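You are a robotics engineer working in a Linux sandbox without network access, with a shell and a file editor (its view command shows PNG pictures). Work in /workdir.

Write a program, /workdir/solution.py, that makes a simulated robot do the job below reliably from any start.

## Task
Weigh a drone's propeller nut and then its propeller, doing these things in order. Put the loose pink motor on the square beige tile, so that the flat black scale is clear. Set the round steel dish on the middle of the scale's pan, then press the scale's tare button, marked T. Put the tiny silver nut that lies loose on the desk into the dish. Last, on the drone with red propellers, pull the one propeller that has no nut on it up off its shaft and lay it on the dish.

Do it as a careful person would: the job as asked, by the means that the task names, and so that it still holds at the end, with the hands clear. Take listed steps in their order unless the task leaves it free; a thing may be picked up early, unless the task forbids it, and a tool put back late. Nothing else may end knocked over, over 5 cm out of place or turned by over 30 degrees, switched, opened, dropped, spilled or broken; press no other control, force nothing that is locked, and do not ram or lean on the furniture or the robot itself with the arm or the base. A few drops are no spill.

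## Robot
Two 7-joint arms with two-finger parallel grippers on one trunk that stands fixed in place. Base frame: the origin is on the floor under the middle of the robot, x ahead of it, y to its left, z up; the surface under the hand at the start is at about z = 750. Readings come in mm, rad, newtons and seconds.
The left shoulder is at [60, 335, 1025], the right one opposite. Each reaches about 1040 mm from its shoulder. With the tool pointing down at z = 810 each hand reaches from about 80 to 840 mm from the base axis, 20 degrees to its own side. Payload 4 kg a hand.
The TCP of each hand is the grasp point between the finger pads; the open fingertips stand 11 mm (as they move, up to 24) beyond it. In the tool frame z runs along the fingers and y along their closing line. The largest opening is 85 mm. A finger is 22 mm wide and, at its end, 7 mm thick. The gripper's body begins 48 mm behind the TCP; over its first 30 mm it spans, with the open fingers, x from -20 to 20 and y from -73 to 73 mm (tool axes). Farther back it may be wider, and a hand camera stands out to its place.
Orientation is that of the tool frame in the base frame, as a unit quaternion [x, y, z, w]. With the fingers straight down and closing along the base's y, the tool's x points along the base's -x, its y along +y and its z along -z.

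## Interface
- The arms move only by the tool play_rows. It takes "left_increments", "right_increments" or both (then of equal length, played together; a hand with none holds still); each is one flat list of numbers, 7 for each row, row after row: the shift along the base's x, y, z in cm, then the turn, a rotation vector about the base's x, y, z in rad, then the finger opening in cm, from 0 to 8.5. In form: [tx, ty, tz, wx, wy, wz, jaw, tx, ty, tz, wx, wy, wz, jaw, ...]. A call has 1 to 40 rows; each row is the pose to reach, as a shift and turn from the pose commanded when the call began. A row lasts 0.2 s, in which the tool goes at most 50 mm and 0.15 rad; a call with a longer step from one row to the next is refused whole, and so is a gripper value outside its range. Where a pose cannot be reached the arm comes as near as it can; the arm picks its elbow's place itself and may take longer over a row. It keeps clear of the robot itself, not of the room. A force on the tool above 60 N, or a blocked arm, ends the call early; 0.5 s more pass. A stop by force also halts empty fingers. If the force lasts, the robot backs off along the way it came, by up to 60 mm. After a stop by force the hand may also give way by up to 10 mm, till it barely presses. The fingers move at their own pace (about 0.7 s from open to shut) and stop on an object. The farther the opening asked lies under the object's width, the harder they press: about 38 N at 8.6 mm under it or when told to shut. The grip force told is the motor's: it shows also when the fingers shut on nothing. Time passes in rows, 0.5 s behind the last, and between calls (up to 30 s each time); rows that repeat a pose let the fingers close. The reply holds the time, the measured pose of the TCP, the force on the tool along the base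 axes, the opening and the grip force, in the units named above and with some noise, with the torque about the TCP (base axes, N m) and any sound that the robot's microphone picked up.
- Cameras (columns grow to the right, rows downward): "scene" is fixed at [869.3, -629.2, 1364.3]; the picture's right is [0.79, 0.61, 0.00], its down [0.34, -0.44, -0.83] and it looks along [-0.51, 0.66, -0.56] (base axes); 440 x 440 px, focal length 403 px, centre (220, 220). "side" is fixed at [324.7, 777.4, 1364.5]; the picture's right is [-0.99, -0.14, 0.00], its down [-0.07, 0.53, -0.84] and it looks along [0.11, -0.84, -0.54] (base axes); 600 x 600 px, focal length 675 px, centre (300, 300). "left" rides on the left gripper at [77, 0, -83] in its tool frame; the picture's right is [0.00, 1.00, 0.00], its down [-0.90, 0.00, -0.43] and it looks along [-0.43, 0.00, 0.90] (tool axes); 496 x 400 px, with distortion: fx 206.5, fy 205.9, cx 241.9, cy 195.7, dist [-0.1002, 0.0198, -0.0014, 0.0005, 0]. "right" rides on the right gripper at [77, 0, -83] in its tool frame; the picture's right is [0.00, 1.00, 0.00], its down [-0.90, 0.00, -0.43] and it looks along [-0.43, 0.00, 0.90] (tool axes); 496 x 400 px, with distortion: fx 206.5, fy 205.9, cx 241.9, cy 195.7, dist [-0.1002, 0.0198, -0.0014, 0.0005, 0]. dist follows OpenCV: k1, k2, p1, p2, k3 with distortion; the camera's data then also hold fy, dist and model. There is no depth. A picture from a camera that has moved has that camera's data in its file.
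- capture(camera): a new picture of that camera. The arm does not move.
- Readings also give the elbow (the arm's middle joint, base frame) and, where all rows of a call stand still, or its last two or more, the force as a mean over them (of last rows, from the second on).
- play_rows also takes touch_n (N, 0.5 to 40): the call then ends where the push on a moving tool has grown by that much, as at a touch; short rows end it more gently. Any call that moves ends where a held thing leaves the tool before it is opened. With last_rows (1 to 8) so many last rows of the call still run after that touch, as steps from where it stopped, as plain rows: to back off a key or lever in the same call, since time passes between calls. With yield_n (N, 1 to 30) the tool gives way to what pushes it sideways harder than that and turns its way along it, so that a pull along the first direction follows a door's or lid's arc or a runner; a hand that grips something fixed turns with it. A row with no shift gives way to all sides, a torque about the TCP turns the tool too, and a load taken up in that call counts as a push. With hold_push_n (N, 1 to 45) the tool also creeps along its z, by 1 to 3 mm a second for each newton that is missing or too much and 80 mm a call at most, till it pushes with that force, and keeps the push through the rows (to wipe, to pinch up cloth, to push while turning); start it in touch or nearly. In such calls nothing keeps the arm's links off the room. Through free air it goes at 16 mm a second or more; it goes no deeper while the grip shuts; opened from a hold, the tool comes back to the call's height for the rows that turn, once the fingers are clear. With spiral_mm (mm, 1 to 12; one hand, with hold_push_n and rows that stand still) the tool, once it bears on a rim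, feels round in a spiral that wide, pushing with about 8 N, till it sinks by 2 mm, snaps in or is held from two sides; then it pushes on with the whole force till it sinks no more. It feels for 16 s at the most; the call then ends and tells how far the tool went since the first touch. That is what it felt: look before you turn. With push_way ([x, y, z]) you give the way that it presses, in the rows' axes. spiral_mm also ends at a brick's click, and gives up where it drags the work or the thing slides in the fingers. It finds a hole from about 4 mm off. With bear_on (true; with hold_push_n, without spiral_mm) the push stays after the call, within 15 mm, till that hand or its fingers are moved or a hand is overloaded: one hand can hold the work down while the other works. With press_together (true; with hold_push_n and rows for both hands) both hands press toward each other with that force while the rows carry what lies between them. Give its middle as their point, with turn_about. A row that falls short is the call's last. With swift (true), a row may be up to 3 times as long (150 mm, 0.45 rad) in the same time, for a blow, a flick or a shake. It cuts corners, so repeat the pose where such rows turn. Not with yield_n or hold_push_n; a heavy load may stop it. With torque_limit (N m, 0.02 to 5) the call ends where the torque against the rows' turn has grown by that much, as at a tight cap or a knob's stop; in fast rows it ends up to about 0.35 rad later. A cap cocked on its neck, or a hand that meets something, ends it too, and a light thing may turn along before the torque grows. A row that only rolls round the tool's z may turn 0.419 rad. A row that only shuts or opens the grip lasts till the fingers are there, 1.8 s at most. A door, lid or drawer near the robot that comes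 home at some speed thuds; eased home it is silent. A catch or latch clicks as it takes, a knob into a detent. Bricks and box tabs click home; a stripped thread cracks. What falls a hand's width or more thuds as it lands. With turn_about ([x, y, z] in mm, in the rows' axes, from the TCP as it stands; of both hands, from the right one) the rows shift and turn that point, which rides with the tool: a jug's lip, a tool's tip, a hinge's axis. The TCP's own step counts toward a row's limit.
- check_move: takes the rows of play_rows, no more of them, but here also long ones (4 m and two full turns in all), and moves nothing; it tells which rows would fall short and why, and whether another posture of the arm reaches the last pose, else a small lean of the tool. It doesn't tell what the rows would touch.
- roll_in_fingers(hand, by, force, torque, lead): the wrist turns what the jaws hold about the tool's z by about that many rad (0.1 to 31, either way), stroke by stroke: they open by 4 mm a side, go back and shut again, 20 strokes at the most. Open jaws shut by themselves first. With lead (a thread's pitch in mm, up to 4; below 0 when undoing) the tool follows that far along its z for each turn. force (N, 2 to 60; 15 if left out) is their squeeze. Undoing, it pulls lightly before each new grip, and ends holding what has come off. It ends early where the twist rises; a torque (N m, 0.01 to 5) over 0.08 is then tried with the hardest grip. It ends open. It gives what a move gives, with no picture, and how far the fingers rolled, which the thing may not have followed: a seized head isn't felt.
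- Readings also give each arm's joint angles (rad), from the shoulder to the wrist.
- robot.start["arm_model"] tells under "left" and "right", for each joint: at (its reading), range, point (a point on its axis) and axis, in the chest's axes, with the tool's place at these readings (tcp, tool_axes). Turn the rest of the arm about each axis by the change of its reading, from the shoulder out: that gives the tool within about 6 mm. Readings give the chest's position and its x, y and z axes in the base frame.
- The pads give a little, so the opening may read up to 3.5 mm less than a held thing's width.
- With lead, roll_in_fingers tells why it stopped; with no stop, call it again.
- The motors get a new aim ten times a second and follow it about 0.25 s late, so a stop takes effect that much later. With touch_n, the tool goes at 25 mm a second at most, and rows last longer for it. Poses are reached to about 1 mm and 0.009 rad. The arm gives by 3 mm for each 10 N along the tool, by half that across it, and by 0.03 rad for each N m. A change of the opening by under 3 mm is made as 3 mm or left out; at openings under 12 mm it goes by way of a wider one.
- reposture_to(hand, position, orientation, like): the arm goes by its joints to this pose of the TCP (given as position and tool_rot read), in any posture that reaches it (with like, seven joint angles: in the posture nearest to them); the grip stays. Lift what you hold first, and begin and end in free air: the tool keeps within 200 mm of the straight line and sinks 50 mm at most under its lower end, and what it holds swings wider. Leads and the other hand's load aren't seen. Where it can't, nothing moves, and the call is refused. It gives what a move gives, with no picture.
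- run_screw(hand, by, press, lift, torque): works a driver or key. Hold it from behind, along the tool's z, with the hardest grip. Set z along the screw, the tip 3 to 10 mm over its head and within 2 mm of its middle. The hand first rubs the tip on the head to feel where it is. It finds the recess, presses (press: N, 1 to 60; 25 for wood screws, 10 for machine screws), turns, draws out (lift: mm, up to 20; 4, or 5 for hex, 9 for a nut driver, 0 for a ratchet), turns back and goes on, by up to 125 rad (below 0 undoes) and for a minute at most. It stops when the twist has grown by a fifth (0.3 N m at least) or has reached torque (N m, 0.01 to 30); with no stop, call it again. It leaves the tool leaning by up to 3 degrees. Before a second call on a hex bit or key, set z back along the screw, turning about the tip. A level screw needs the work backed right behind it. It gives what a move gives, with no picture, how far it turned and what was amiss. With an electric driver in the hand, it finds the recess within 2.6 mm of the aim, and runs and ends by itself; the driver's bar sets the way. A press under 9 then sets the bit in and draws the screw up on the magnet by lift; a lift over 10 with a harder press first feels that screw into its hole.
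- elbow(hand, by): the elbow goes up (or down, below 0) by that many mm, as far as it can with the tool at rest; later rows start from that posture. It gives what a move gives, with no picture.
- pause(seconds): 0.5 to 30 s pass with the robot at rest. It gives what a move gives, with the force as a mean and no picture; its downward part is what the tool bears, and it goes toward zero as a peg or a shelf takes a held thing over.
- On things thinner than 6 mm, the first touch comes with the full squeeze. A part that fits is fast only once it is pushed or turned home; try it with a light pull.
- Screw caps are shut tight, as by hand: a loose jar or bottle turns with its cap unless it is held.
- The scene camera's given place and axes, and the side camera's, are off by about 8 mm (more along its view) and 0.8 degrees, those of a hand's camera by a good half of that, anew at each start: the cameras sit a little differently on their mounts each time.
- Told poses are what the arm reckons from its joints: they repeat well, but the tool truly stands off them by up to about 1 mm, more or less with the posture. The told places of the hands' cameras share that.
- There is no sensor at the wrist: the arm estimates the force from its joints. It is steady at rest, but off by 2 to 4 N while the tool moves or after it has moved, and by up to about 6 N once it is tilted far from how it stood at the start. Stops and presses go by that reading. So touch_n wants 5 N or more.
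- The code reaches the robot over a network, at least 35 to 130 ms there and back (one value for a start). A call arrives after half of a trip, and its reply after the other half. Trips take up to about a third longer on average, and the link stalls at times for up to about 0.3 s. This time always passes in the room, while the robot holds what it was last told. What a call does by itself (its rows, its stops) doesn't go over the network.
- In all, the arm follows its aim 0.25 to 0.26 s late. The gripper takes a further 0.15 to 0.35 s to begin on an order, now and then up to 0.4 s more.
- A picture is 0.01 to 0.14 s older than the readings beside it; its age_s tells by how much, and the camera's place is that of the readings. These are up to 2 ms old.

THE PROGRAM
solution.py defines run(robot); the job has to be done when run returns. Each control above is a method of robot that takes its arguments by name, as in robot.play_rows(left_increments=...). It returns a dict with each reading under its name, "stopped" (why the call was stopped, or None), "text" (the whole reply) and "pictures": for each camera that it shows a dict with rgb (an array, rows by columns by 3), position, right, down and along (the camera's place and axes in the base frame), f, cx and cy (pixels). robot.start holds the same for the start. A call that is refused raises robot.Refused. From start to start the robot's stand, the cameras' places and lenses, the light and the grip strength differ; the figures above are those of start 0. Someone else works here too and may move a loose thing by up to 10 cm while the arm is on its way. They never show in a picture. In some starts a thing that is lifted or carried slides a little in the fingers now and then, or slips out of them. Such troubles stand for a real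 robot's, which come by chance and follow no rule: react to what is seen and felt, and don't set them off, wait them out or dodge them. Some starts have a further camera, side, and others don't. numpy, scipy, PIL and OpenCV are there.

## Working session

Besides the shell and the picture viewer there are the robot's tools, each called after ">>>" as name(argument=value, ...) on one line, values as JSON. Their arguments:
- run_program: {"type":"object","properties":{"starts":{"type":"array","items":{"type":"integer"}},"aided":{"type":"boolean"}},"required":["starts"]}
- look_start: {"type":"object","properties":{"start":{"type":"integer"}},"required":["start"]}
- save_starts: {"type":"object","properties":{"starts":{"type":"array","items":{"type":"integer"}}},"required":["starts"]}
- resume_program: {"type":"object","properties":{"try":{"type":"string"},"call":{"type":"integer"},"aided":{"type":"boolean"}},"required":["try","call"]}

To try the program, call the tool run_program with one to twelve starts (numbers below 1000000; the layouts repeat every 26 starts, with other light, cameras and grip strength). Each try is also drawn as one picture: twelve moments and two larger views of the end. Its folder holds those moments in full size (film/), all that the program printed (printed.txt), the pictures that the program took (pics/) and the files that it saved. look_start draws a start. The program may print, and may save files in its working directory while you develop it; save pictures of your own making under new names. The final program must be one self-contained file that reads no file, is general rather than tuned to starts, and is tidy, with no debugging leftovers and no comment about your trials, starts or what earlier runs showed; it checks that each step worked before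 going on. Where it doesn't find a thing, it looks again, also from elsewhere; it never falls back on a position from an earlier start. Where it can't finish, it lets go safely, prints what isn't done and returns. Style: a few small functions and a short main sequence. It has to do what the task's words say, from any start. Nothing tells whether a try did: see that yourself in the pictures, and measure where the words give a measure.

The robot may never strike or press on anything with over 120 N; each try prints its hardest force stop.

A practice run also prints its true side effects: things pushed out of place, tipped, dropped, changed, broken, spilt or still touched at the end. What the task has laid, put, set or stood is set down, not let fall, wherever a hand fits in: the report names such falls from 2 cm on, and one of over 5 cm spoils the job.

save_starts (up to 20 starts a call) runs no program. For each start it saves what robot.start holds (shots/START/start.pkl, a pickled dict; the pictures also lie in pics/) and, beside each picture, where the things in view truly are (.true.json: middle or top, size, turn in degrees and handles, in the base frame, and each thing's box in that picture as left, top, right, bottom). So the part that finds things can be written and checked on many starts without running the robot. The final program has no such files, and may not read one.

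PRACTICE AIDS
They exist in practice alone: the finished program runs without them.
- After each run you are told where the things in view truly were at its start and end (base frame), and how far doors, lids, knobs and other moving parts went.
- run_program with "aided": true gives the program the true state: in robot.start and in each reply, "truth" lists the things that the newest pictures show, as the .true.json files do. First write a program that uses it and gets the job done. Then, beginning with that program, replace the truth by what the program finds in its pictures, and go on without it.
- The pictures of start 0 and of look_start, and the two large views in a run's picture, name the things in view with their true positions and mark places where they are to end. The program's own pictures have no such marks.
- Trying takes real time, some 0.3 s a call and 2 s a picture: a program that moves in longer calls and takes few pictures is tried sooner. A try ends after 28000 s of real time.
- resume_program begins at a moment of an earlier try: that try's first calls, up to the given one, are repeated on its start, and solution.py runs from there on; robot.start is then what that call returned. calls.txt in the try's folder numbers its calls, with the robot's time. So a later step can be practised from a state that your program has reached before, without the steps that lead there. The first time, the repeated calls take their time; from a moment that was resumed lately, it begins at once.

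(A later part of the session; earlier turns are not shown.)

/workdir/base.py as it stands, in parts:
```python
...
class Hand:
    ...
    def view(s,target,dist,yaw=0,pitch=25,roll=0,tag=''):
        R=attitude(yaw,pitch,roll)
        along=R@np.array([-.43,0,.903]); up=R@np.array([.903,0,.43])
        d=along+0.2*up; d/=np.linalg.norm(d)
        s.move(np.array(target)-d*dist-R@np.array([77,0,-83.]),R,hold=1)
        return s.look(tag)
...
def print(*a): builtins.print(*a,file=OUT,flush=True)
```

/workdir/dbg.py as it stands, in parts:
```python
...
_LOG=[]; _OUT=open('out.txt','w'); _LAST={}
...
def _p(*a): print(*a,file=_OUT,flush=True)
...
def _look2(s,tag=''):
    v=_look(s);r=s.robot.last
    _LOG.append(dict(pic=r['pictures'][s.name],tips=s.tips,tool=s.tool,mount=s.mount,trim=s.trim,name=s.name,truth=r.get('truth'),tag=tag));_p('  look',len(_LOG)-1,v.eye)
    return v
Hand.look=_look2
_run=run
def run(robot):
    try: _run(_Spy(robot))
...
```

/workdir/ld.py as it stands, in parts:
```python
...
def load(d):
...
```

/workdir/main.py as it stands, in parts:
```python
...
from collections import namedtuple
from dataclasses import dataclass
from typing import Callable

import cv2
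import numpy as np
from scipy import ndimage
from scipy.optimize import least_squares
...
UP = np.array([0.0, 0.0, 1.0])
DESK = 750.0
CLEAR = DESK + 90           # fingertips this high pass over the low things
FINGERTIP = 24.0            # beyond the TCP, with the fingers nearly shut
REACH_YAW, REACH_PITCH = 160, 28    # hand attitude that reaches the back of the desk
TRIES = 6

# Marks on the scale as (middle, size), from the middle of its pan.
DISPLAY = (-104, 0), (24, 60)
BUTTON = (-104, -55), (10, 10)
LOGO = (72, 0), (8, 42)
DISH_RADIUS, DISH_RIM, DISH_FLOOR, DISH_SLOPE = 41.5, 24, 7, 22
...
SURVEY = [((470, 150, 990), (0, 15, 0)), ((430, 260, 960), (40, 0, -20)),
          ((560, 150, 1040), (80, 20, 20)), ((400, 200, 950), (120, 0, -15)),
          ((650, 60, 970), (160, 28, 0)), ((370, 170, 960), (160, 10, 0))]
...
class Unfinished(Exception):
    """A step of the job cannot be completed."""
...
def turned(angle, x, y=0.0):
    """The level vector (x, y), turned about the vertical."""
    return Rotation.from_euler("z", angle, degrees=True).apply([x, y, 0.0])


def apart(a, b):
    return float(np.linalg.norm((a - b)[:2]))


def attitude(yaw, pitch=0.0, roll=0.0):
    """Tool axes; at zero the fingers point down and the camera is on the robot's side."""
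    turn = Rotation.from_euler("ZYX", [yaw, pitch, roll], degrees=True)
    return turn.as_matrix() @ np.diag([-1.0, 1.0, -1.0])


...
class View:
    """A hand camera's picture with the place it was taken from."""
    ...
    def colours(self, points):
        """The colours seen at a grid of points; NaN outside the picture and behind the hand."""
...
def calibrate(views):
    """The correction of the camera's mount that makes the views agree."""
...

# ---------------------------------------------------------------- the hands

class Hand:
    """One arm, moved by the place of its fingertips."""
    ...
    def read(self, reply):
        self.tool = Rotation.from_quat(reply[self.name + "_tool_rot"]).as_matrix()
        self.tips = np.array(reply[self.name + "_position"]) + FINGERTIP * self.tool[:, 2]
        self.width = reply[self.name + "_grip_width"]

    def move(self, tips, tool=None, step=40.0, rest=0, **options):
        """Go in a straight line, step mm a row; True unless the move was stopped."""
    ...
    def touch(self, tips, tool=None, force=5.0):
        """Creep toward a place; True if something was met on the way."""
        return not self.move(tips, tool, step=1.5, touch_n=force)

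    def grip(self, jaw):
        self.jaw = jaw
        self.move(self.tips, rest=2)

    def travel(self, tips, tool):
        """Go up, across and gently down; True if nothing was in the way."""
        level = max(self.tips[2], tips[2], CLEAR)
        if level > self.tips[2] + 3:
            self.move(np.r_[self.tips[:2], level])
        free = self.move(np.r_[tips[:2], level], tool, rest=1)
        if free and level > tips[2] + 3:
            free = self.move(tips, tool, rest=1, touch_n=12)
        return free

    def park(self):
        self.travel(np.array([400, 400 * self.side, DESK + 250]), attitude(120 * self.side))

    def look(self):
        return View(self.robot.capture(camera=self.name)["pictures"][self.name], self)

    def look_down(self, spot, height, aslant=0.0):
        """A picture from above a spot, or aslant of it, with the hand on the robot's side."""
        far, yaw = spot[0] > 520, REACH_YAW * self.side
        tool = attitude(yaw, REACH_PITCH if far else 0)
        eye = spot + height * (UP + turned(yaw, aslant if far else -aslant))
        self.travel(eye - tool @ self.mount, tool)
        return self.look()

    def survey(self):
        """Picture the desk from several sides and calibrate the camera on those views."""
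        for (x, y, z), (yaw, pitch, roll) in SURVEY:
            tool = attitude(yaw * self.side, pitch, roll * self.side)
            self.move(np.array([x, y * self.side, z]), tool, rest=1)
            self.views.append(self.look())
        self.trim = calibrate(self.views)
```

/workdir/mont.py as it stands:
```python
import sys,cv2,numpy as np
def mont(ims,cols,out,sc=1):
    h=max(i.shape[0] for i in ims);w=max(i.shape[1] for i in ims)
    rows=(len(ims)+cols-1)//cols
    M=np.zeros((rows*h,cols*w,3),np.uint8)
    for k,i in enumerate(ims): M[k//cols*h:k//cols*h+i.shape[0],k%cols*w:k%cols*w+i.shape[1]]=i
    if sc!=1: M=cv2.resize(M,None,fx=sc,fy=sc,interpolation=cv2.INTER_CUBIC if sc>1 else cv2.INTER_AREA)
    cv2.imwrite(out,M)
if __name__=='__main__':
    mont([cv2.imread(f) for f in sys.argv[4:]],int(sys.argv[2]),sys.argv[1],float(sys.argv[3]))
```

View /workdir/v/a.png

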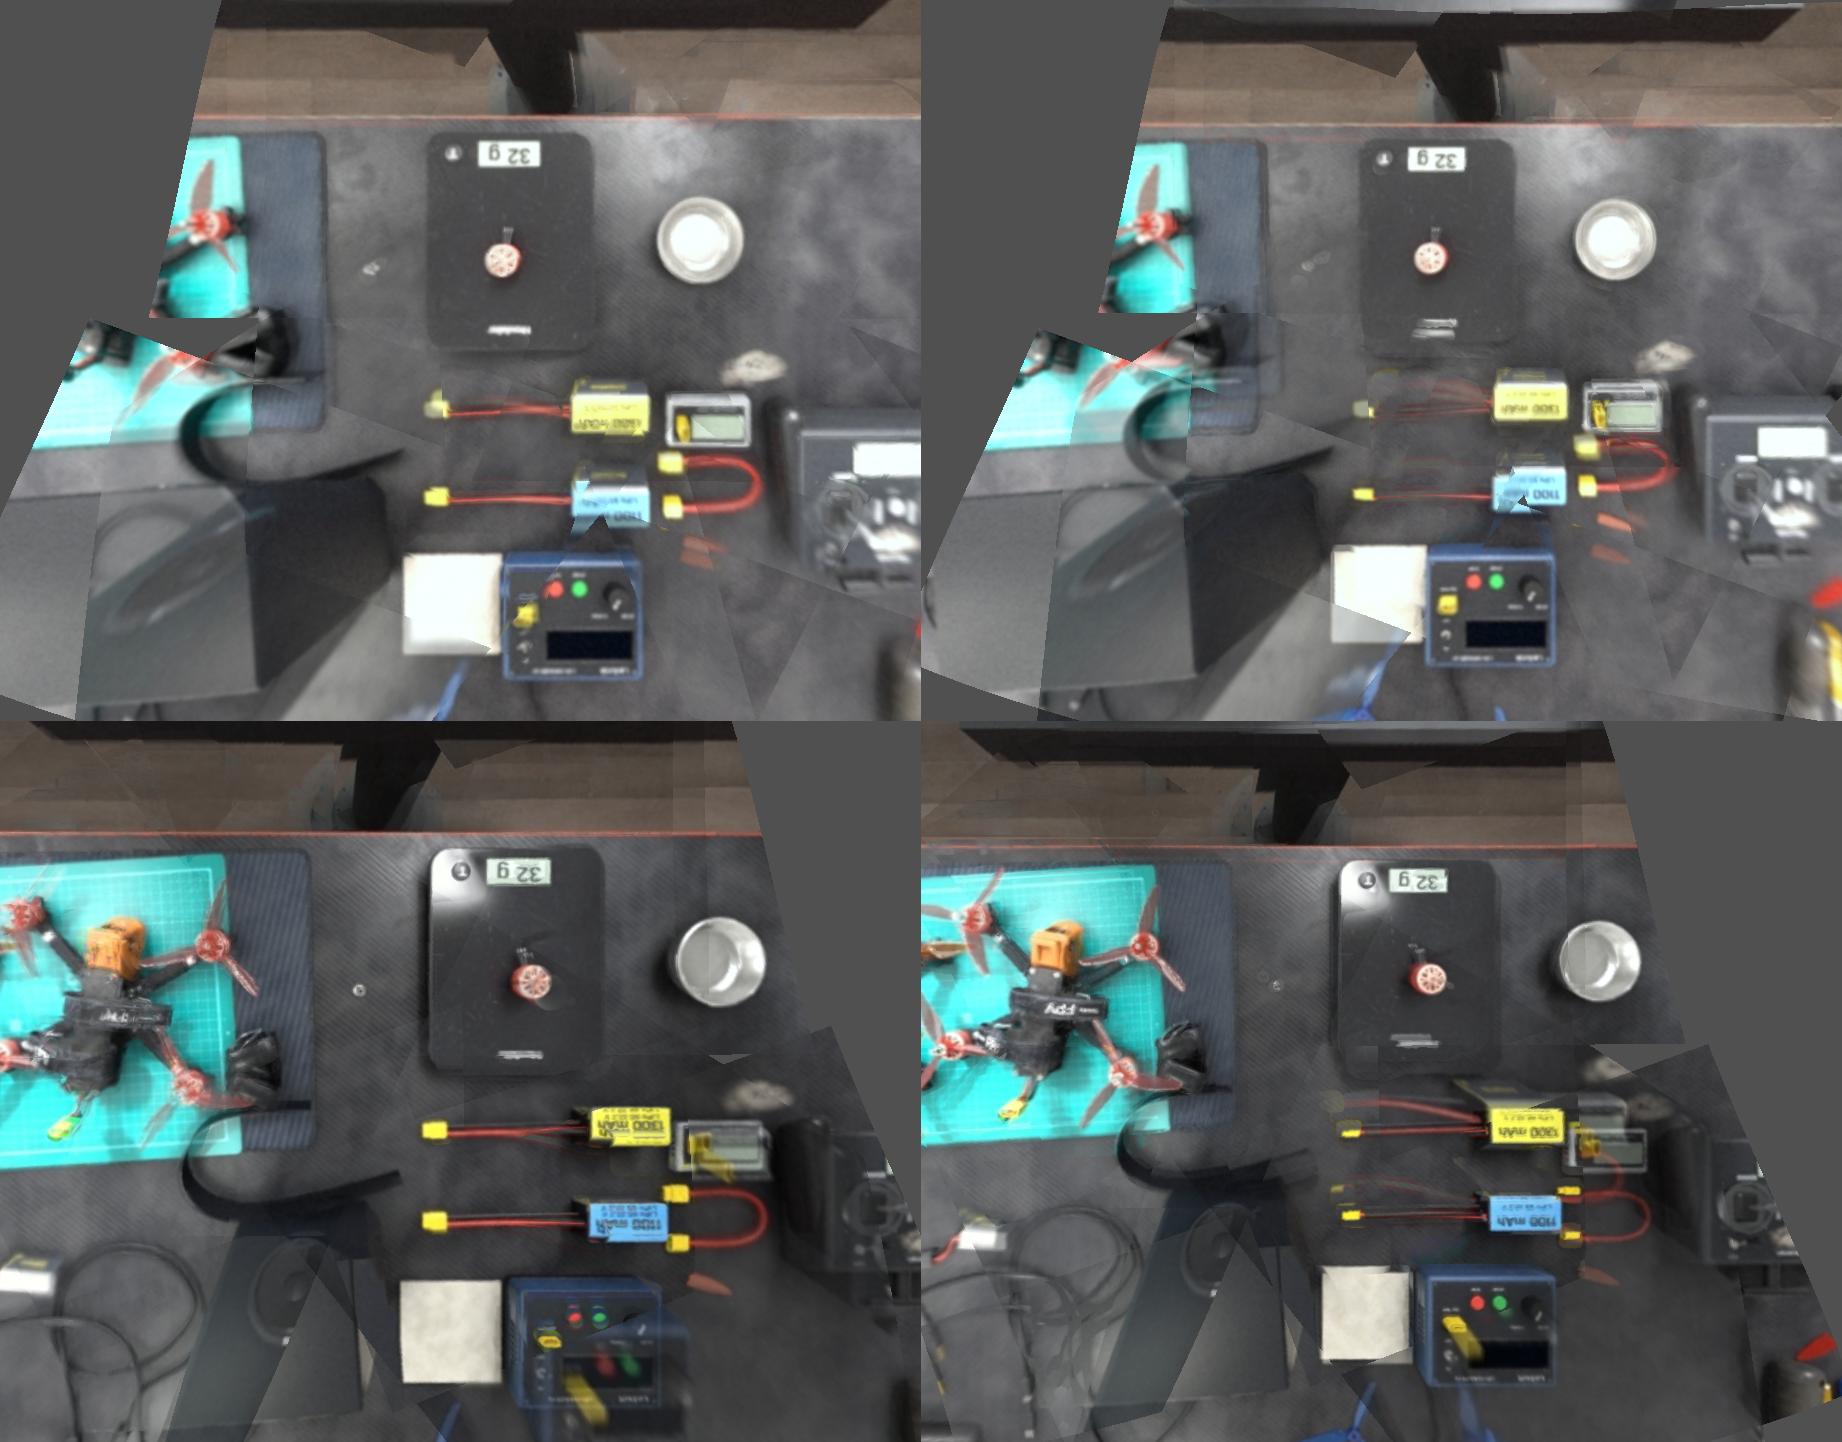

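```bash
cd /workdir && python3 - <<'E'
s=open('main.py').read()
i=s.index("# ---------------------------------------------------------------- the hands")
open('p1.py','w').write(s[:i]);open('p3.py','w').write(s[i:])
E
cat > p2.py <<'E'
# ---------------------------------------------------------------- recognising things

class Plan:
    """A level plane as seen from straight above, merged from one or more views."""

    def __init__(self, views, centre, reach, res):
        self.res = res
        self.points = centre + self.grid(reach)
        seen = np.ma.masked_invalid([view.colours(self.points) for view in views])
        rgb = np.ma.median(seen, axis=0).filled(80).astype(np.float32)
        self.bright, self.tint, self.red = rgb.mean(2), np.ptp(rgb, axis=2), rgb[..., 0] - rgb[..., 1]
        dx, dy = np.gradient(cv2.GaussianBlur(self.bright, None, 0.7 / res), res)
        self.slope = dx + 1j * dy

    def grid(self, reach):
        steps = np.arange(-int(reach / self.res), int(reach / self.res) + 1) * self.res
        return np.dstack(np.meshgrid(steps, steps, [0], indexing="ij"))

    def ring(self, image, inner, outer, waves=0):
        """The mean over a ring round each place, or its part that recurs so often in a turn."""
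        spokes = self.grid(outer + self.res) @ [1, 1j, 0]
        weight = np.clip(np.minimum(abs(spokes) - inner, outer - abs(spokes)) / self.res + 0.5, 0, 1)
        kernel = weight * np.exp(-1j * waves * np.angle(spokes)) if waves else weight
        return signal.fftconvolve(image, kernel[::-1, ::-1] / weight.sum(), "same")

    def roundness(self, radius):
        """How much of a circle round each place is an edge."""
        edges = self.slope ** 2 / (abs(self.slope) ** 2 + 5 ** 2)
        return self.ring(edges, radius - 1, radius + 1, waves=2).real

    def mark(self, angle, middle, size):
        """How much brighter than its border a rectangle is, set off from each place."""
        offsets = self.grid(max(size) / 2 + 12) @ np.c_[turned(angle, 1), turned(angle, 0, 1)]
        beyond = (abs(offsets) - np.divide(size, 2)).max(2)
        inside, border = beyond <= 0, (beyond > 0) & (beyond < 6)
        contrast = cv2.filter2D(self.bright, -1, inside / inside.sum() - border / border.sum())
        shift = np.rint(turned(angle, *middle)[:2] / self.res).astype(int)
        return np.roll(np.maximum(contrast, 0), -shift, (0, 1))


def ramp(value, none, full):
    return np.clip((value - none) / (full - none), 0, 1)


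def like_scale(plan):
    """A display, a button and a logo at their distances from the pan."""
    best, angles = np.zeros((2, *plan.bright.shape))
    for angle in np.arange(-180, 180, 1.5 * plan.res):
        score = np.cbrt(np.prod([plan.mark(angle, *part) for part in (DISPLAY, BUTTON, LOGO)], 0))
        angles[score > best] = angle
        best = np.maximum(best, score)
    return best / 100, angles


def like_tile(plan):
    """A pale patch 100 mm wide."""
    pale = ramp(plan.bright - plan.tint, 120, 160)
    return plan.ring(pale, 40, 54) - 2 * plan.ring(pale, 68, 80), 0


def like_dish(plan):
    """A circular rim round bright metal."""
    return plan.roundness(DISH_RADIUS) * ramp(plan.ring(plan.bright, 0, 38), 70, 110), 0


def like_motor(plan):
    """A slotted pink disc without a red propeller on it."""
    red = plan.ring(plan.red, 0, 14)
    return plan.roundness(14.4) * ramp(red, 0, 5) * ramp(red, 70, 50), 0


def like_nut(plan):
    """A small colourless knot of edges on a plain ground."""
    knot, ground = plan.ring(abs(plan.slope), 0, 6), plan.ring(abs(plan.slope), 8.5, 13)
    return (knot - ground) / (knot + ground + 4) * ramp(plan.ring(plan.tint, 0, 5), 45, 25), 0


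def like_propeller(plan):
    """Three reddish blades round a hub that is red up to its shaft, so has no nut on it."""
    blades = plan.ring(np.clip(plan.red, -25, 25), 20, 55, waves=3)
    hub = plan.ring(np.minimum(plan.red, 130), 3, 6.5)
    return hub / 130 * ramp(abs(blades), 0, 4), -np.angle(blades, deg=True) / 3


SCALE = Kind("scale", like_scale, radius=145, height=18, res=1.0, seen_from=250)
TILE = Kind("tile", like_tile, radius=85, height=6, res=1.0, seen_from=320)
MOTOR = Kind("motor", like_motor, radius=25, height=21, res=0.5, seen_from=220)
DISH = Kind("dish", like_dish, radius=50, height=DISH_RIM, res=0.5, seen_from=220)
NUT = Kind("nut", like_nut, radius=20, height=4, res=0.5, seen_from=180)
PROPELLER = Kind("propeller", like_propeller, radius=65, height=40, res=0.5, seen_from=165)


def spot(kind, views, centre, reach):
    """The likeliest places of a thing within reach of centre, the best first."""
    plan = Plan(views, centre, reach + kind.radius, kind.res * (1 if reach < 100 else 2))
    score, angle = np.broadcast_arrays(*kind.likeness(plan))
    peaks = (score == ndimage.maximum_filter(score, int(25 / plan.res))) & (score > 0.05)
    peaks &= abs(plan.points - centre).max(2) <= reach
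    things = map(Thing, plan.points[peaks], angle[peaks], score[peaks])
    return sorted(things, key=lambda thing: -thing.score)


E
sed -i 's/^from scipy import ndimage/from scipy import ndimage, signal/; s/^Thing = namedtuple.*/&\nKind = namedtuple("Kind", "name likeness radius height res seen_from")/' p1.py
cat p1.py p2.py p3.py > main.py
cat > t6.py <<'E'
from ld import *
import time
def rep(n,k,views,c,reach,p):
    t=time.time();r=spot(k,views,c,reach)[:4]
    print(f'{n:12s}{time.time()-t:4.1f}s',' | '.join(f'{x.score:.2f} {(x.pos-p)[:2]} {x.angle:.0f}' for x in r))
for s in (8,9,10,11):
    V=load(f'runs/009_start{s}');T=V[0].T;print(s)
    for k,p,z,a,ii in ((SCALE,T['pan'],768,0,(8,9,10,11)),(TILE,T['tile'],756,0,(6,7)),(MOTOR,T['motor']+[8,0,0],789,0,(8,9)),(DISH,T['dish'],774,0,(10,11)),(NUT,T['nut'],754,12,(18,19)),(PROPELLER,T['shaft'],790,12,(20,21))):
        rep(k.name,k,V[a:a+6],np.array([520,0,z]),480,p)
        for i in ii: rep(f'  {i}',k,[V[i]],np.r_[p[:2],z],40,p)
    for i,d in zip((22,23,24),([132,-22,0],[-27,-172,0],[105,-194,0])): rep(f'  nutted',k,[V[i]],np.r_[(p+d)[:2],z],40,p+d)
E
python3 t6.py
```

```text
8
scale        4.6s 0.95 [0. 2.] 0 | 0.47 [154. 334.] 57 | 0.39 [ 4. 96.] 96 | 0.38 [250. 114.] -6
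  8          4.3s 0.88 [0. 1.] 0 | 0.15 [-22. -30.] -75 | 0.15 [-24.  -2.] -176 | 0.14 [-29.  22.] 164
  9          4.2s 0.47 [ 1. 12.] -9 | 0.22 [-40. -20.] 171 | 0.19 [  8. -34.] -93 | 0.16 [-24.   0.] -174
  10         4.1s 0.06 [-40. -25.] -142 | 0.05 [-2. 13.] -123
  11         4.1s 1.00 [-1.  0.] 2 | 0.18 [-24.  -2.] -176 | 0.16 [-17. -26.] -18 | 0.08 [23.  8.] -106
tile         0.4s 0.89 [-2.  0.] 0 | 0.35 [-356.  274.] 0 | 0.34 [-196.  312.] 0 | 0.32 [-218.  274.] 0
  6          0.0s 0.84 [-1. -1.] 0
  7          0.0s 0.88 [-1.  0.] 0
motor        1.3s 0.97 [-1.  0.] 0 | 0.43 [104. 230.] 0 | 0.41 [  91. -301.] 0 | 0.38 [349.  19.] 0
  8          0.0s 0.99 [0. 0.] 0 | 0.10 [-21.5  18.5] 0 | 0.09 [-21. -18.] 0
  9          0.0s 0.72 [ 0. -1.] 0 | 0.32 [ 24.5 -12.5] 0 | 0.05 [-17. -24.] 0
dish         1.4s 0.94 [ 0. -1.] 0 | 0.35 [184.  10.] 0 | 0.34 [  42. -478.] 0 | 0.30 [ 352. -242.] 0
  10         0.1s 0.97 [0. 0.] 0
  11         0.1s 0.89 [ 0.5 -0.5] 0
nut          1.1s 0.63 [ 0. -1.] 0 | 0.59 [ 470. -288.] 0 | 0.58 [ -57. -309.] 0 | 0.55 [ 63. 181.] 0
  18         0.0s 0.69 [ 0.  -1.5] 0 | 0.11 [-28.   10.5] 0
  19         0.0s 0.69 [ 2.  -0.5] 0 | 0.10 [-20.   26.5] 0 | 0.06 [-25.5  10. ] 0
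propeller    1.7s 0.74 [0. 0.] 48 | 0.55 [ 104. -189.] -31 | 0.53 [134. -11.] -29 | 0.39 [ -11. -168.] 52
  20         0.1s 0.87 [ 0.  -0.5] 46 | 0.30 [ 11.5 -31. ] 1 | 0.11 [-40.   10.5] -18
  21         0.1s 0.84 [ 0. -1.] 49 | 0.27 [30. 30.] -8 | 0.14 [ 12.5 -33. ] -9 | 0.09 [-37.  15.] -25
  nutted     0.1s 0.51 [ 3. 10.] -26 | 0.48 [-9.5 -5. ] -34 | 0.11 [-32.5 -13. ] 15
  nutted     0.1s 0.38 [ 9.  -3.5] 39
  nutted     0.1s 0.43 [-3.   4.5] -31 | 0.42 [-10.5 -12. ] -38 | 0.28 [ 0.5 34.5] 20 | 0.19 [ 26.  -24.5] 27
9
scale        4.6s 0.93 [-2.  0.] 0 | 0.48 [354. 400.] -171 | 0.42 [ 4. 94.] 96 | 0.41 [-128.  174.] 9
  8          4.2s 0.89 [ 0. -2.] -2 | 0.17 [-24.   0.] 174 | 0.16 [-30.  23.] 162 | 0.15 [-20. -30.] -76
  9          4.1s 0.44 [ 0. 12.] -9 | 0.20 [-39. -29.] -111 | 0.16 [-24.  -2.] 174 | 0.14 [-30.  25.] 160
  10         4.1s 0.11 [-27.  32.] -122
  11         4.0s 0.89 [-1. -3.] 0 | 0.24 [-15. -35.] -28 | 0.18 [-23.  -1.] 174 | 0.10 [24.  8.] -108
tile         0.4s 0.88 [ 0. -2.] 0 | 0.42 [-110.  456.] 0 | 0.34 [-446.  192.] 0 | 0.27 [-218.  278.] 0
  6          0.0s 0.83 [-1. -2.] 0
  7          0.0s 0.87 [-1. -1.] 0
motor        1.3s 0.96 [-1. -2.] 0 | 0.43 [341.  12.] 0 | 0.37 [164. 165.] 0 | 0.33 [103. 234.] 0
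  8          0.0s 0.98 [ 0.  -0.5] 0
  9          0.0s 0.72 [-0.5 -1. ] 0 | 0.30 [ 23.5 -13. ] 0 | 0.28 [-13.   15.5] 0 | 0.25 [17. 15.] 0
dish         1.3s 0.93 [-1. -1.] 0 | 0.39 [  59. -485.] 0 | 0.33 [-282.   71.] 0 | 0.31 [192.   7.] 0
  10         0.1s 0.95 [ 0.  -0.5] 0
  11         0.1s 0.87 [ 0.5 -1. ] 0 | 0.34 [21. -4.] 0
nut          1.1s 0.75 [ 461. -249.] 0 | 0.71 [179. 505.] 0 | 0.70 [ 469. -287.] 0 | 0.59 [ 0. -2.] 0
  18         0.0s 0.70 [ 0.  -1.5] 0 | 0.11 [-27.5  10.5] 0 | 0.09 [-20.  28.] 0 | 0.07 [ 30.5 -22. ] 0
  19         0.0s 0.69 [ 1.5 -0.5] 0 | 0.13 [-26.  11.] 0 | 0.11 [-20.   26.5] 0 | 0.08 [  6.  -20.5] 0
propeller    1.6s 0.76 [1. 1.] 51 | 0.59 [ 102. -188.] -32 | 0.58 [132. -11.] -31 | 0.35 [354. 337.] -59
  20         0.1s 0.86 [-0.5 -1.5] 47 | 0.25 [ 11.5 -32. ] -0 | 0.24 [25.  26.5] -10 | 0.11 [-40.    9.5] -16
  21         0.1s 0.81 [ 0.5 -0.5] 48 | 0.25 [30. 30.] -8 | 0.08 [-35.5   9. ] -14
  nutted     0.1s 0.52 [ 2.5 10.5] -28 | 0.27 [ 6.5 38.5] 24 | 0.12 [-34.  -13.5] 14
  nutted     0.1s 0.36 [ 9.  -3.5] 41
  nutted     0.1s 0.41 [-3.  4.] -32 | 0.41 [  4.5 -13.5] -35 | 0.37 [-10.5 -12. ] -38 | 0.26 [ 0.5 36. ] 23
10
scale        4.3s 1.02 [ 0. -2.] 0 | 0.46 [ 6. 94.] 96 | 0.45 [352. 392.] -168 | 0.41 [322. 396.] -171
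  8          4.1s 0.96 [-1.  1.] 2 | 0.17 [-24.   1.] 174 | 0.17 [-40. -20.] 171 | 0.12 [ 23. -16.] -51
  9          4.4s 0.58 [ 1. 11.] -9 | 0.22 [-40. -21.] 171 | 0.22 [  7. -33.] -93 | 0.18 [-24.  -2.] -174
  10         4.5s 0.15 [-24.  32.] -120
  11         4.5s 0.98 [ 0. -1.] 2 | 0.17 [-26.  15.] -176
tile         0.4s 0.87 [ 0. -2.] 0 | 0.45 [-104.  454.] 0 | 0.33 [-172. -366.] 0 | 0.29 [-196.  306.] 0
  6          0.0s 0.87 [ 0. -2.] 0
  7          0.0s 0.89 [-1. -2.] 0
motor        1.5s 0.96 [ 0. -1.] 0 | 0.53 [343.  13.] 0 | 0.43 [187. 158.] 0 | 0.38 [316.  44.] 0
  8          0.0s 0.99 [-0.5 -1. ] 0 | 0.10 [-20.   17.5] 0 | 0.09 [-28.   -9.5] 0
  9          0.0s 0.76 [-0.5 -1.5] 0 | 0.23 [ 2.  15.5] 0 | 0.20 [23.5 -8. ] 0 | 0.05 [-17.  -24.5] 0
dish         1.6s 0.93 [-1. -2.] 0 | 0.36 [ 351. -255.] 0 | 0.35 [  40. -482.] 0 | 0.35 [162.   6.] 0
  10         0.1s 0.97 [ 0.  -1.5] 0
  11         0.1s 0.87 [ 1.5 -1.5] 0
nut          1.3s 0.71 [ 470. -287.] 0 | 0.67 [-2. -2.] 0 | 0.64 [350. -75.] 0 | 0.63 [ 462. -249.] 0
  18         0.0s 0.74 [ 0. -1.] 0 | 0.13 [-26.5  11. ] 0 | 0.08 [-33.   -8.5] 0 | 0.05 [17. 23.] 0
  19         0.0s 0.71 [ 1.5 -1. ] 0 | 0.13 [-20.5  27. ] 0 | 0.11 [-25.  11.] 0 | 0.09 [ 33.5 -24.5] 0
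propeller    1.5s 0.70 [0. 0.] 51 | 0.67 [ 100. -189.] -34 | 0.55 [131. -10.] -31 | 0.41 [  13. -103.] 7
  20         0.1s 0.86 [ 0.  -0.5] 47 | 0.25 [ 11.  -32.5] -2 | 0.23 [25.5 28. ] -10 | 0.09 [-39.5  11. ] -18
  21         0.1s 0.83 [0. 0.] 48 | 0.24 [31.  31.5] -9 | 0.08 [-37.   15.5] -24
  nutted     0.1s 0.52 [3.5 9.5] -26 | 0.26 [ 7.5 40. ] 26 | 0.06 [-35.  -13.5] 22
  nutted     0.1s 0.33 [ 8.5 -3.5] 42
  nutted     0.1s 0.45 [-3.   4.5] -31 | 0.26 [ 1.  37.5] 23 | 0.15 [ 29.5 -26.5] 23
11
scale        4.8s 0.97 [0. 0.] 0 | 0.47 [154. 328.] 57 | 0.43 [250. 114.] -6 | 0.40 [ 72. 200.] -162
  8          4.7s 0.84 [ 0. -2.] -2 | 0.16 [-20. -31.] -74 | 0.14 [-29.  20.] 164 | 0.14 [-24.  -1.] 174
  9          4.6s 0.42 [ 1. 11.] -9 | 0.20 [-39. -21.] 171 | 0.19 [  8. -34.] -92 | 0.14 [-24.   0.] -174
  10         4.6s 0.12 [-13.  35.] 30 | 0.07 [-24.  15.] -99 | 0.06 [ 1. 15.] -123
  11         4.5s 0.95 [ 0. -1.] 2 | 0.17 [-24.  10.] -178 | 0.12 [29. 27.] -64
tile         0.4s 0.86 [0. 0.] 0 | 0.35 [-196.  310.] 0 | 0.31 [-216.  276.] 0 | 0.30 [-438.  164.] 0
  6          0.0s 0.87 [ 0. -1.] 0
  7          0.0s 0.88 [ 0. -1.] 0
motor        1.4s 0.97 [ 0. -1.] 0 | 0.39 [163. 160.] 0 | 0.37 [351.  20.] 0 | 0.33 [ -34. -345.] 0
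  8          0.0s 0.98 [ 0.  -0.5] 0 | 0.12 [-21.  18.] 0 | 0.08 [-26.5 -10. ] 0
  9          0.0s 0.75 [ 0.5 -1.5] 0 | 0.31 [ 24. -15.] 0 | 0.06 [-16. -24.] 0
dish         1.6s 0.95 [ 1. -2.] 0 | 0.37 [  60. -483.] 0 | 0.35 [185.   7.] 0 | 0.32 [ 196. -455.] 0
  10         0.1s 0.97 [ 0.5 -0.5] 0
  11         0.1s 0.90 [ 1.5 -1. ] 0
nut          1.2s 0.69 [ 468. -284.] 0 | 0.63 [ 0. -2.] 0 | 0.63 [ 460. -245.] 0 | 0.63 [251. 500.] 0
  18         0.0s 0.70 [ 0.  -0.5] 0 | 0.12 [-28.   11.5] 0 | 0.09 [-20.  30.] 0 | 0.05 [ 29.  -20.5] 0
  19         0.0s 0.68 [1.5 0. ] 0 | 0.12 [-19.5  28. ] 0 | 0.10 [-25.  12.] 0 | 0.10 [-13.  -28.5] 0
propeller    1.5s 0.87 [1. 0.] 49 | 0.53 [132. -10.] -28 | 0.42 [139.  30.] 26 | 0.39 [ 104. -188.] -31
  20         0.1s 0.98 [-0.5  0. ] 47 | 0.41 [ 11.5 -33. ] -4 | 0.30 [26.  29.5] -12
  21         0.1s 0.92 [0.5 0.5] 49 | 0.33 [30.5 32. ] -8 | 0.21 [ 12.5 -32. ] -10 | 0.11 [-38.   16.5] -26
  nutted     0.1s 0.58 [ 1.5 12. ] -27 | 0.45 [-12.   -4.5] -34 | 0.44 [ 4.  27.5] 18 | 0.17 [-35.  -12.5] 13
  nutted     0.1s 0.48 [20.5  1. ] 48
  nutted     0.1s 0.39 [-2.5  5.5] -29 | 0.35 [ 0.5 37.5] 21 | 0.24 [ 27.5 -24.5] 25
```

```bash
cd /workdir && python3 - <<'E'
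s=open('p2.py').read()
a=s.index("    def mark(");b=s.index("def ramp")
s=s[:a]+'''    def mark(self, angle, middle, size):
        """How much brighter than its border a rectangle is, set off from each place."""
        shift = np.rint(turned(angle, *middle) / self.res).astype(int)
        offsets = self.grid(max(size) / 2 + 12) + shift * self.res
        offsets = offsets @ np.c_[turned(angle, 1), turned(angle, 0, 1)] - middle
        beyond = (abs(offsets) - np.divide(size, 2)).max(2)
        inside = ramp(beyond, self.res, -self.res)
        border = ramp(beyond - 6, self.res, -self.res) - inside
        contrast = cv2.filter2D(self.bright, -1, inside / inside.sum() - border / border.sum())
        return np.roll(np.maximum(contrast, 0), -shift[:2], (0, 1))


'''+s[b:]
s=s.replace("np.arange(-180, 180, 1.5 * plan.res)","np.arange(-180, 180, plan.res)").replace("best / 100","best / 90")
s=s.replace("self.bright, self.tint, self.red = rgb.mean(2), np.ptp(rgb, axis=2), rgb[..., 0] - rgb[..., 1]",
"self.bright, self.tint = rgb.mean(2), np.ptp(rgb, axis=2)\n        self.red = (rgb[..., 0] - rgb[..., 1]) / (rgb.max(2) + 20)")
open('p2.py','w').write(s)
E
cat p1.py p2.py p3.py > main.py
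cat > t7.py <<'E'
from ld import *
np.set_printoptions(precision=2)
def c(a): return a[a.shape[0]//2,a.shape[1]//2]
def mx(a,n=3):
    i=a.shape[0]//2;return a[i-n:i+n+1,i-n:i+n+1].max()
for s in (8,9,10,11):
    V=load(f'runs/009_start{s}');T=V[0].T;print(s)
    for n,vs,d in (('sv',V[12:18],0),('20',[V[20]],0),('21',[V[21]],0),('n1',[V[22]],[132,-22,0]),('n2',[V[23]],[-29,-178,0]),('n3',[V[24]],[103,-200,0])):
        P=Plan(vs,np.r_[(T['shaft']+d)[:2],790],70,.5)
        print(' prop',n,np.array([c(P.ring(P.red,3,6.5)),abs(c(P.ring(np.clip(P.red,-.2,.2),20,55,3))),abs(c(P.ring(np.clip(P.red,0,.2),20,55,3))),abs(c(P.ring(np.clip(P.red,0,.4),16,30,3))),abs(c(P.ring(P.red,8,13,3)))]),[round(-np.angle(c(x),deg=1)/3) for x in (P.ring(np.clip(P.red,-.2,.2),20,55,3),P.ring(np.clip(P.red,0,.2),20,55,3),P.ring(np.clip(P.red,0,.4),16,30,3),P.ring(P.red,8,13,3))])
    for n,vs in (('sv',V[0:6]),('8',[V[8]]),('9',[V[9]])):
        P=Plan(vs,np.r_[T['motor'][:2]+[8,0],789],30,.5);print(' motor',n,np.array([c(P.ring(P.red,0,14)),c(P.ring(P.red,6,12)),c(P.ring(P.red,13,17)),c(P.ring(P.bright,0,14))]))
    for n,vs in (('sv',V[12:18]),('18',[V[18]]),('19',[V[19]])):
        P=Plan(vs,np.r_[T['nut'][:2],754],30,.5);print(' nut',n,np.array([mx(P.roundness(r)) for r in (2,5,5.5,6,6.5)]))
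E
python3 t7.py; ls runs/008_start7 runs/008_start7/pics | head -80 | tr '\n' ' '; cat sheet.py
```

```text
8
 prop sv [0.49 0.04 0.02 0.04 0.08] [48, 48, 51, 46]
 prop 20 [0.59 0.05 0.02 0.06 0.09] [46, 48, 50, 52]
 prop 21 [0.56 0.05 0.02 0.04 0.09] [48, 47, 48, 47]
 prop n1 [0.15 0.05 0.02 0.04 0.1 ] [-34, -39, -39, -41]
 prop n2 [0.17 0.02 0.01 0.03 0.09] [28, 20, 17, 20]
 prop n3 [0.13 0.04 0.02 0.03 0.09] [-34, -39, -31, -32]
 motor sv [  0.07   0.09   0.1  210.73]
 motor 8 [  0.08   0.12   0.1  196.87]
 motor 9 [  0.03   0.04   0.09 226.57]
 nut sv [0.63 0.71 0.84 0.9  0.9 ]
 nut 18 [0.82 0.58 0.7  0.87 0.88]
 nut 19 [0.68 0.63 0.76 0.84 0.81]
9
 prop sv [0.49 0.04 0.02 0.04 0.08] [51, 49, 53, 49]
 prop 20 [0.56 0.05 0.02 0.05 0.09] [46, 48, 50, 52]
 prop 21 [0.56 0.04 0.02 0.04 0.08] [48, 46, 47, 49]
 prop n1 [0.17 0.05 0.02 0.03 0.09] [-34, -38, -38, -42]
 prop n2 [0.15 0.02 0.   0.03 0.09] [28, 23, 17, 20]
 prop n3 [0.12 0.04 0.02 0.03 0.08] [-34, -38, -31, -32]
 motor sv [  0.11   0.11   0.16 213.1 ]
 motor 8 [  0.11   0.15   0.1  195.69]
 motor 9 [  0.1    0.1    0.12 213.62]
 nut sv [0.67 0.67 0.82 0.89 0.89]
 nut 18 [0.87 0.53 0.7  0.81 0.78]
 nut 19 [0.74 0.71 0.82 0.87 0.81]
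10
 prop sv [0.47 0.04 0.01 0.03 0.08] [51, 49, 54, 50]
 prop 20 [0.6  0.05 0.02 0.05 0.09] [47, 48, 50, 52]
 prop 21 [0.57 0.04 0.02 0.03 0.09] [48, 46, 46, 48]
 prop n1 [0.17 0.04 0.02 0.03 0.09] [-33, -39, -39, -41]
 prop n2 [0.15 0.02 0.   0.03 0.1 ] [28, 22, 18, 20]
 prop n3 [0.14 0.04 0.02 0.03 0.09] [-34, -39, -31, -31]
 motor sv [  0.07   0.07   0.15 224.07]
 motor 8 [  0.06   0.09   0.08 215.3 ]
 motor 9 [  0.08   0.09   0.1  219.41]
 nut sv [0.66 0.62 0.8  0.88 0.9 ]
 nut 18 [0.85 0.67 0.73 0.84 0.83]
 nut 19 [0.57 0.57 0.77 0.87 0.86]
11
 prop sv [0.47 0.04 0.02 0.04 0.09] [49, 48, 51, 46]
 prop 20 [0.59 0.05 0.03 0.06 0.1 ] [47, 48, 50, 50]
 prop 21 [0.55 0.05 0.02 0.04 0.09] [49, 48, 49, 47]
 prop n1 [0.15 0.06 0.02 0.04 0.09] [-33, -37, -39, -40]
 prop n2 [0.14 0.02 0.01 0.03 0.07] [30, 26, 19, 23]
 prop n3 [0.11 0.04 0.02 0.03 0.06] [-33, -38, -31, -32]
 motor sv [  0.05   0.07   0.09 219.15]
 motor 8 [  0.07   0.11   0.09 191.83]
 motor 9 [  0.05   0.06   0.1  212.36]
 nut sv [0.77 0.73 0.87 0.91 0.9 ]
 nut 18 [0.87 0.63 0.8  0.89 0.82]
 nut 19 [0.71 0.7  0.84 0.9  0.82]
runs/008_start7: calls.txt film film.png log.pkl out.txt pics printed.txt solution.py  runs/008_start7/pics: 000_left.json 000_left.png 000_right.json 000_right.png 000_scene.json 000_scene.png 000_side.json 000_side.png 005_left.json 005_left.png 008_left.json 008_left.png 011_left.json 011_left.png 014_left.json 014_left.png 019_left.json 019_left.png 021_left.json 021_left.png 025_left.json 025_left.png 027_left.json 027_left.png 029_left.json 029_left.png 032_left.json 032_left.png 034_left.json 034_left.png 038_left.json 038_left.png 042_left.json 042_left.png 045_left.json 045_left.png 048_left.json 048_left.png 050_left.json 050_left.png 052_left.json 052_left.png 054_left.json 054_left.png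 059_right.json 059_right.png 066_right.json 066_right.png 068_right.json 068_right.png 070_right.json 070_right.png 076_right.json 076_right.png 078_right.json 078_right.png 088_right.json 088_right.png 090_right.json 090_right.png 092_right.json 092_right.png 095_right.json 095_right.png 097_right.json 097_right.png 101_right.json 101_right.png import pickle,sys,cv2
from mont import mont
L=pickle.load(open(sys.argv[1]+'/log.pkl','rb'))
if len(sys.argv)==2: print([(i,l[0]) for i,l in enumerate(L)]); sys.exit()
ims=[cv2.resize(list(L[int(i)][2]['pictures'].values())[0]['rgb'][...,::-1],(496,400)) for i in sys.argv[4:]]
mont(ims,int(sys.argv[2]),'v/a.png',float(sys.argv[3]))
```

```bash
cd /workdir && python3 - <<'E'
s=open('p2.py').read()
a=s.index("def like_motor");b=s.index("def spot")
s=s[:a]+'''def like_motor(plan):
    """A pale pink disc, without a red propeller on it."""
    red = plan.ring(plan.red, 6, 15)
    pink = ramp(red, 0, 0.04) * ramp(red, 0.3, 0.22) * ramp(plan.ring(plan.bright, 0, 14), 100, 140)
    return plan.roundness(14.4) * pink, 0


def like_nut(plan):
    """A small, round, colourless knot of edges on a plain ground."""
    knot, ground = plan.ring(abs(plan.slope), 0, 6), plan.ring(abs(plan.slope), 8.5, 13)
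    alone = ramp(knot / (ground + 2), 1, 2.2) * ramp(plan.ring(plan.tint, 0, 5), 45, 25)
    return plan.roundness(6) * alone, 0


def like_propeller(plan):
    """Three reddish blades round a hub that is red up to its bore, so has no nut on it."""
    blades = plan.ring(np.clip(plan.red, -0.1, 0.3), 16, 55, waves=3)
    hub = plan.ring(plan.red, 3, 6.5) / 0.6
    return hub * ramp(abs(blades), 0, 0.02), -np.angle(blades, deg=True) / 3


SCALE = Kind("scale", like_scale, radius=145, heights=[18], res=1.5, look=(250, 0.35))
TILE = Kind("tile", like_tile, radius=85, heights=[6], res=1.0, look=(320, 0.35))
MOTOR = Kind("motor", like_motor, radius=25, heights=[21, 27, 39], res=0.5, look=(220, 0))
DISH = Kind("dish", like_dish, radius=50, heights=[24, 42], res=0.5, look=(220, 0))
NUT = Kind("nut", like_nut, radius=20, heights=[4, 22, 29], res=0.5, look=(190, 0))
PROPELLER = Kind("propeller", like_propeller, radius=65, heights=[8, 26, 40], res=0.5, look=(180, 0))


def likely_places(kind, views, centre, reach):
    """Where a thing may be within reach of centre, the best place first."""
    things = []
    for height in kind.heights:
        middle = np.r_[centre[:2], DESK + height]
        plan = Plan(views, middle, reach + kind.radius, kind.res * (1 if reach < 200 else 2))
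        score, angle = np.broadcast_arrays(*kind.likeness(plan))
        peaks = (score == ndimage.maximum_filter(score, 15)) & (score > 0.2)
        peaks &= abs(plan.points - middle).max(2) <= reach
        things += map(Thing, plan.points[peaks], angle[peaks], score[peaks])
    things = sorted(things, key=lambda thing: -thing.score)[:20]
    return [a for i, a in enumerate(things) if all(apart(a.pos, b.pos) > 30 for b in things[:i])]


def reads_zero(view, scale):
    """Whether the display's text has shrunk to the width of "0 g"."""
    (x, _), across = DISPLAY[0], np.arange(-26, 27)
    points = [[scale.pos + turned(scale.angle, x + up, y) for y in across] for up in range(-7, 8)]
    bright = view.colours(np.array(points)).mean(2)
    ink = across[bright.min(0) < 0.7 * np.percentile(bright, 80)]
    return len(ink) > 10 and abs(ink).max() < 17


'''
open('p2.py','w').write(s)
s=open('p1.py').read()
s=s.replace('"name likeness radius height res seen_from")','"name likeness radius heights res look")\nGrasp = namedtuple("Grasp", "offset tool way opening squeeze widths rise carry")')
s=s.replace("from dataclasses import dataclass\nfrom typing import Callable\n","")
s=s.replace("FINGERTIP = 24.0","HIGH = DESK + 200           # and this high over the tall ones\nFINGERTIP = 24.0")
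s=s.replace("TRIES = 6\n","SURE = 0.6                  # likeness from which a thing counts as found\nTRIES = 6\n")
open('p1.py','w').write(s)
s=open('p3.py').read()
a=s.index("    def travel");b=s.index("    def park")
s=s[:a]+'''    def travel(self, tips, tool):
        """Go up, across and down, by feel when low; True if nothing was in the way."""
        level = max(self.tips[2], tips[2], HIGH if apart(tips, self.tips) > 130 else CLEAR)
        if level > self.tips[2] + 3:
            self.move(np.r_[self.tips[:2], level])
        guard = {"touch_n": 12} if level < HIGH else {}
        free = self.move(np.r_[tips[:2], level], tool, rest=1, **guard)
        if free and level > tips[2] + 3:
            free = self.move(tips, tool, rest=1, touch_n=12)
        return free

'''+s[b:]
a=s.index("    def look(self")
s=s[:a]+'''    def look(self):
        self.view = View(self.robot.capture(camera=self.name)["pictures"][self.name], self)
        return self.view

    def look_down(self, spot, height, aslant):
        """A picture from above a spot, or aslant from the robot's side."""
        tool = attitude(REACH_YAW * self.side, REACH_PITCH if spot[0] > 520 else 5 + 40 * aslant)
        self.jaw = 85.0
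        self.travel(spot + height * np.array([-aslant, 0, 1]) - tool @ self.mount, tool)
        return self.look()

    def survey(self):
        """Picture the desk from several sides and calibrate the camera on those views."""
        self.travel(np.r_[self.tips[:2], HIGH], self.tool)
        self.jaw, self.views = 85.0, []
        for (x, y, z), (yaw, pitch, roll) in SURVEY:
            tool = attitude(yaw * self.side, pitch, roll * self.side)
            self.move(np.array([x, y * self.side, z]), tool, rest=1)
            self.views.append(self.look())
        self.trim = calibrate(self.views)


'''
open('p3.py','w').write(s)
E
cat > p4.py <<'E'
# ---------------------------------------------------------------- finding things

def leads(hand, kind, last):
    """Places worth a close look: the last one, the survey's best, then those of new surveys."""
    def surveyed():
        found = likely_places(kind, hand.views, np.array([400, 0]), 450)
        return [thing.pos for thing in found if thing.pos[0] > 230][:4]

    yield from surveyed() if last is None else [last]
    for _ in range(2):
        hand.survey()
        yield from surveyed()


def locate(hand, kind, last=None):
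    """Find a thing and measure it from close by."""
    for place in leads(hand, kind, last):
        for _ in range(3):
            found = likely_places(kind, [hand.look_down(place, *kind.look)], place, 110)
            if not found or found[0].score < SURE:
                break
            if apart(found[0].pos, place) < 12:
                return found[0]
            place = found[0].pos
    raise Unfinished(f"the {kind.name} was not found")


# ---------------------------------------------------------------- moving things

def grasp_motor(motor):
    """Round the bell, leaning so that the back of the desk can be reached."""
    return Grasp(-12 * UP, attitude(REACH_YAW, REACH_PITCH), UP,
                 opening=48, squeeze=20, widths=(24, 33), rise=9, carry=44)


def grasp_dish(dish, yaw=170):
    """By its sloping wall."""
    tool = attitude(yaw, 0, DISH_SLOPE)
    return Grasp(turned(yaw - 90, DISH_RADIUS - 5) - 12 * UP, tool, -tool[:, 2],
                 opening=28, squeeze=0, widths=(3, 11), rise=4, carry=55)


def grasp_nut(nut):
    return Grasp(0 * UP, attitude(-90), UP,
                 opening=24, squeeze=3, widths=(5.5, 13), rise=2, carry=50)


def grasp_propeller(propeller):
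    """By its hub, with the fingers on either side of one blade."""
    yaw = (propeller.angle + 120) % 60 - 120
    blade = yaw if round((yaw - propeller.angle) / 60) % 2 == 0 else yaw + 180
    return Grasp(turned(blade, 9.5) - 8 * UP, attitude(yaw), UP,
                 opening=22, squeeze=9, widths=(11.5, 17), rise=2, carry=62)


def pick(hand, thing, grasp):
    """Feel down to what the thing rests on, grip it and lift it; True if it is held."""
    tips = thing.pos + grasp.offset
    hand.jaw = grasp.opening
    above = tips + grasp.way * (DESK + grasp.carry + 10 - tips[2]) / grasp.way[2]
    if not hand.travel(above, grasp.tool):
        return False
    hand.look()
    hand.touch(tips - grasp.way * (tips[2] - DESK + 8), grasp.tool)
    hand.move(hand.tips + grasp.rise * grasp.way, grasp.tool)
    hand.grip(grasp.squeeze)
    if not holds(hand, grasp):
        return False
    hand.move(np.r_[hand.tips[:2], DESK + grasp.carry], grasp.tool, step=5)
    return holds(hand, grasp)


def holds(hand, grasp):
    return grasp.widths[0] < hand.width < grasp.widths[1]


def set_down(hand, grasp):
    """Lower what is held until it rests, and let go."""
    if holds(hand, grasp):
        hand.touch(np.r_[hand.tips[:2], DESK - 5], grasp.tool)
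        hand.move(hand.tips + 1.5 * UP, grasp.tool)
    hand.grip(grasp.opening)
    hand.move(hand.tips + 60 * grasp.way, step=15)


def transfer(hand, kind, choose_grasp, onto, tolerance, goal=None):
    """Put a thing on the middle of another, until it is seen there; gives its place."""
    last = None
    for tries_left in range(TRIES, -1, -1):
        goal = locate(hand, onto, goal).pos
        thing = locate(hand, kind, last)
        if apart(thing.pos, goal) < tolerance:
            return thing.pos
        if not tries_left:
            raise Unfinished(f"the {kind.name} could not be put on the {onto.name}")
        grasp = choose_grasp(thing)
        if pick(hand, thing, grasp):
            hand.move(np.r_[(goal + grasp.offset)[:2], DESK + grasp.carry], grasp.tool, step=25, rest=1)
        last = np.r_[(hand.tips - grasp.offset)[:2], DESK + kind.heights[-1]]
        set_down(hand, grasp)


def tare(hand, pan):
    """Press the button marked T, until the display shows zero."""
    scale = locate(hand, SCALE, pan)
    for attempt in range(TRIES):
        button, tool = scale.pos + turned(scale.angle, *BUTTON[0]), attitude(REACH_YAW)
        hand.jaw = 0.0
        if hand.travel(button + 15 * UP, tool):
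            hand.touch(button - 8 * UP, tool, force=9 + attempt)
            hand.move(button + 15 * UP, tool)
        scale = locate(hand, SCALE, scale.pos)
        if reads_zero(hand.view, scale):
            return
    raise Unfinished("the scale does not show zero")


def run(robot):
    left, right = Hand(robot, "left"), Hand(robot, "right")
    to_do = ["motor on the tile", "dish on the scale", "tare", "nut in the dish", "propeller on the dish"]
    try:
        right.park()
        left.survey()
        transfer(left, MOTOR, grasp_motor, TILE, 20)
        to_do.pop(0)
        dish = transfer(left, DISH, grasp_dish, SCALE, 8)
        to_do.pop(0)
        tare(left, dish)
        to_do.pop(0)
        left.park()
        right.survey()
        transfer(right, NUT, grasp_nut, DISH, 30, dish)
        to_do.pop(0)
        transfer(right, PROPELLER, grasp_propeller, DISH, 15, dish)
    except (Unfinished, robot.Refused) as reason:
        print(f"Not done: {', '.join(to_do)} ({reason}).")
    left.park()
    right.park()
E
python3 - <<'E'
s=open('/workdir/dbg.py').read()
s=s.replace("name=s.name,truth","name=s.name,width=s.width,truth")
s=s.replace("_run=run\n","""_lp=likely_places
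def likely_places(kind,views,centre,reach):
    r=_lp(kind,views,centre,reach)
    if len(views)==1: _LOG[-1]['tag']=kind.name
    _p('  SEE',kind.name,len(views),' | '.join(f'{t.score:.2f} {t.pos} {t.angle:.0f}' for t in r[:4]));return r
_rz=reads_zero
def reads_zero(*a):
    r=_rz(*a);_p('  ZERO',r);return r
_run=run
""")
open('/workdir/dbg.py','w').write(s)
E
cat p1.py p2.py p3.py p4.py > main.py; rm p?.py; cat main.py dbg.py > solution.py; python3 -c "import main"
```

```text
(no output)
```

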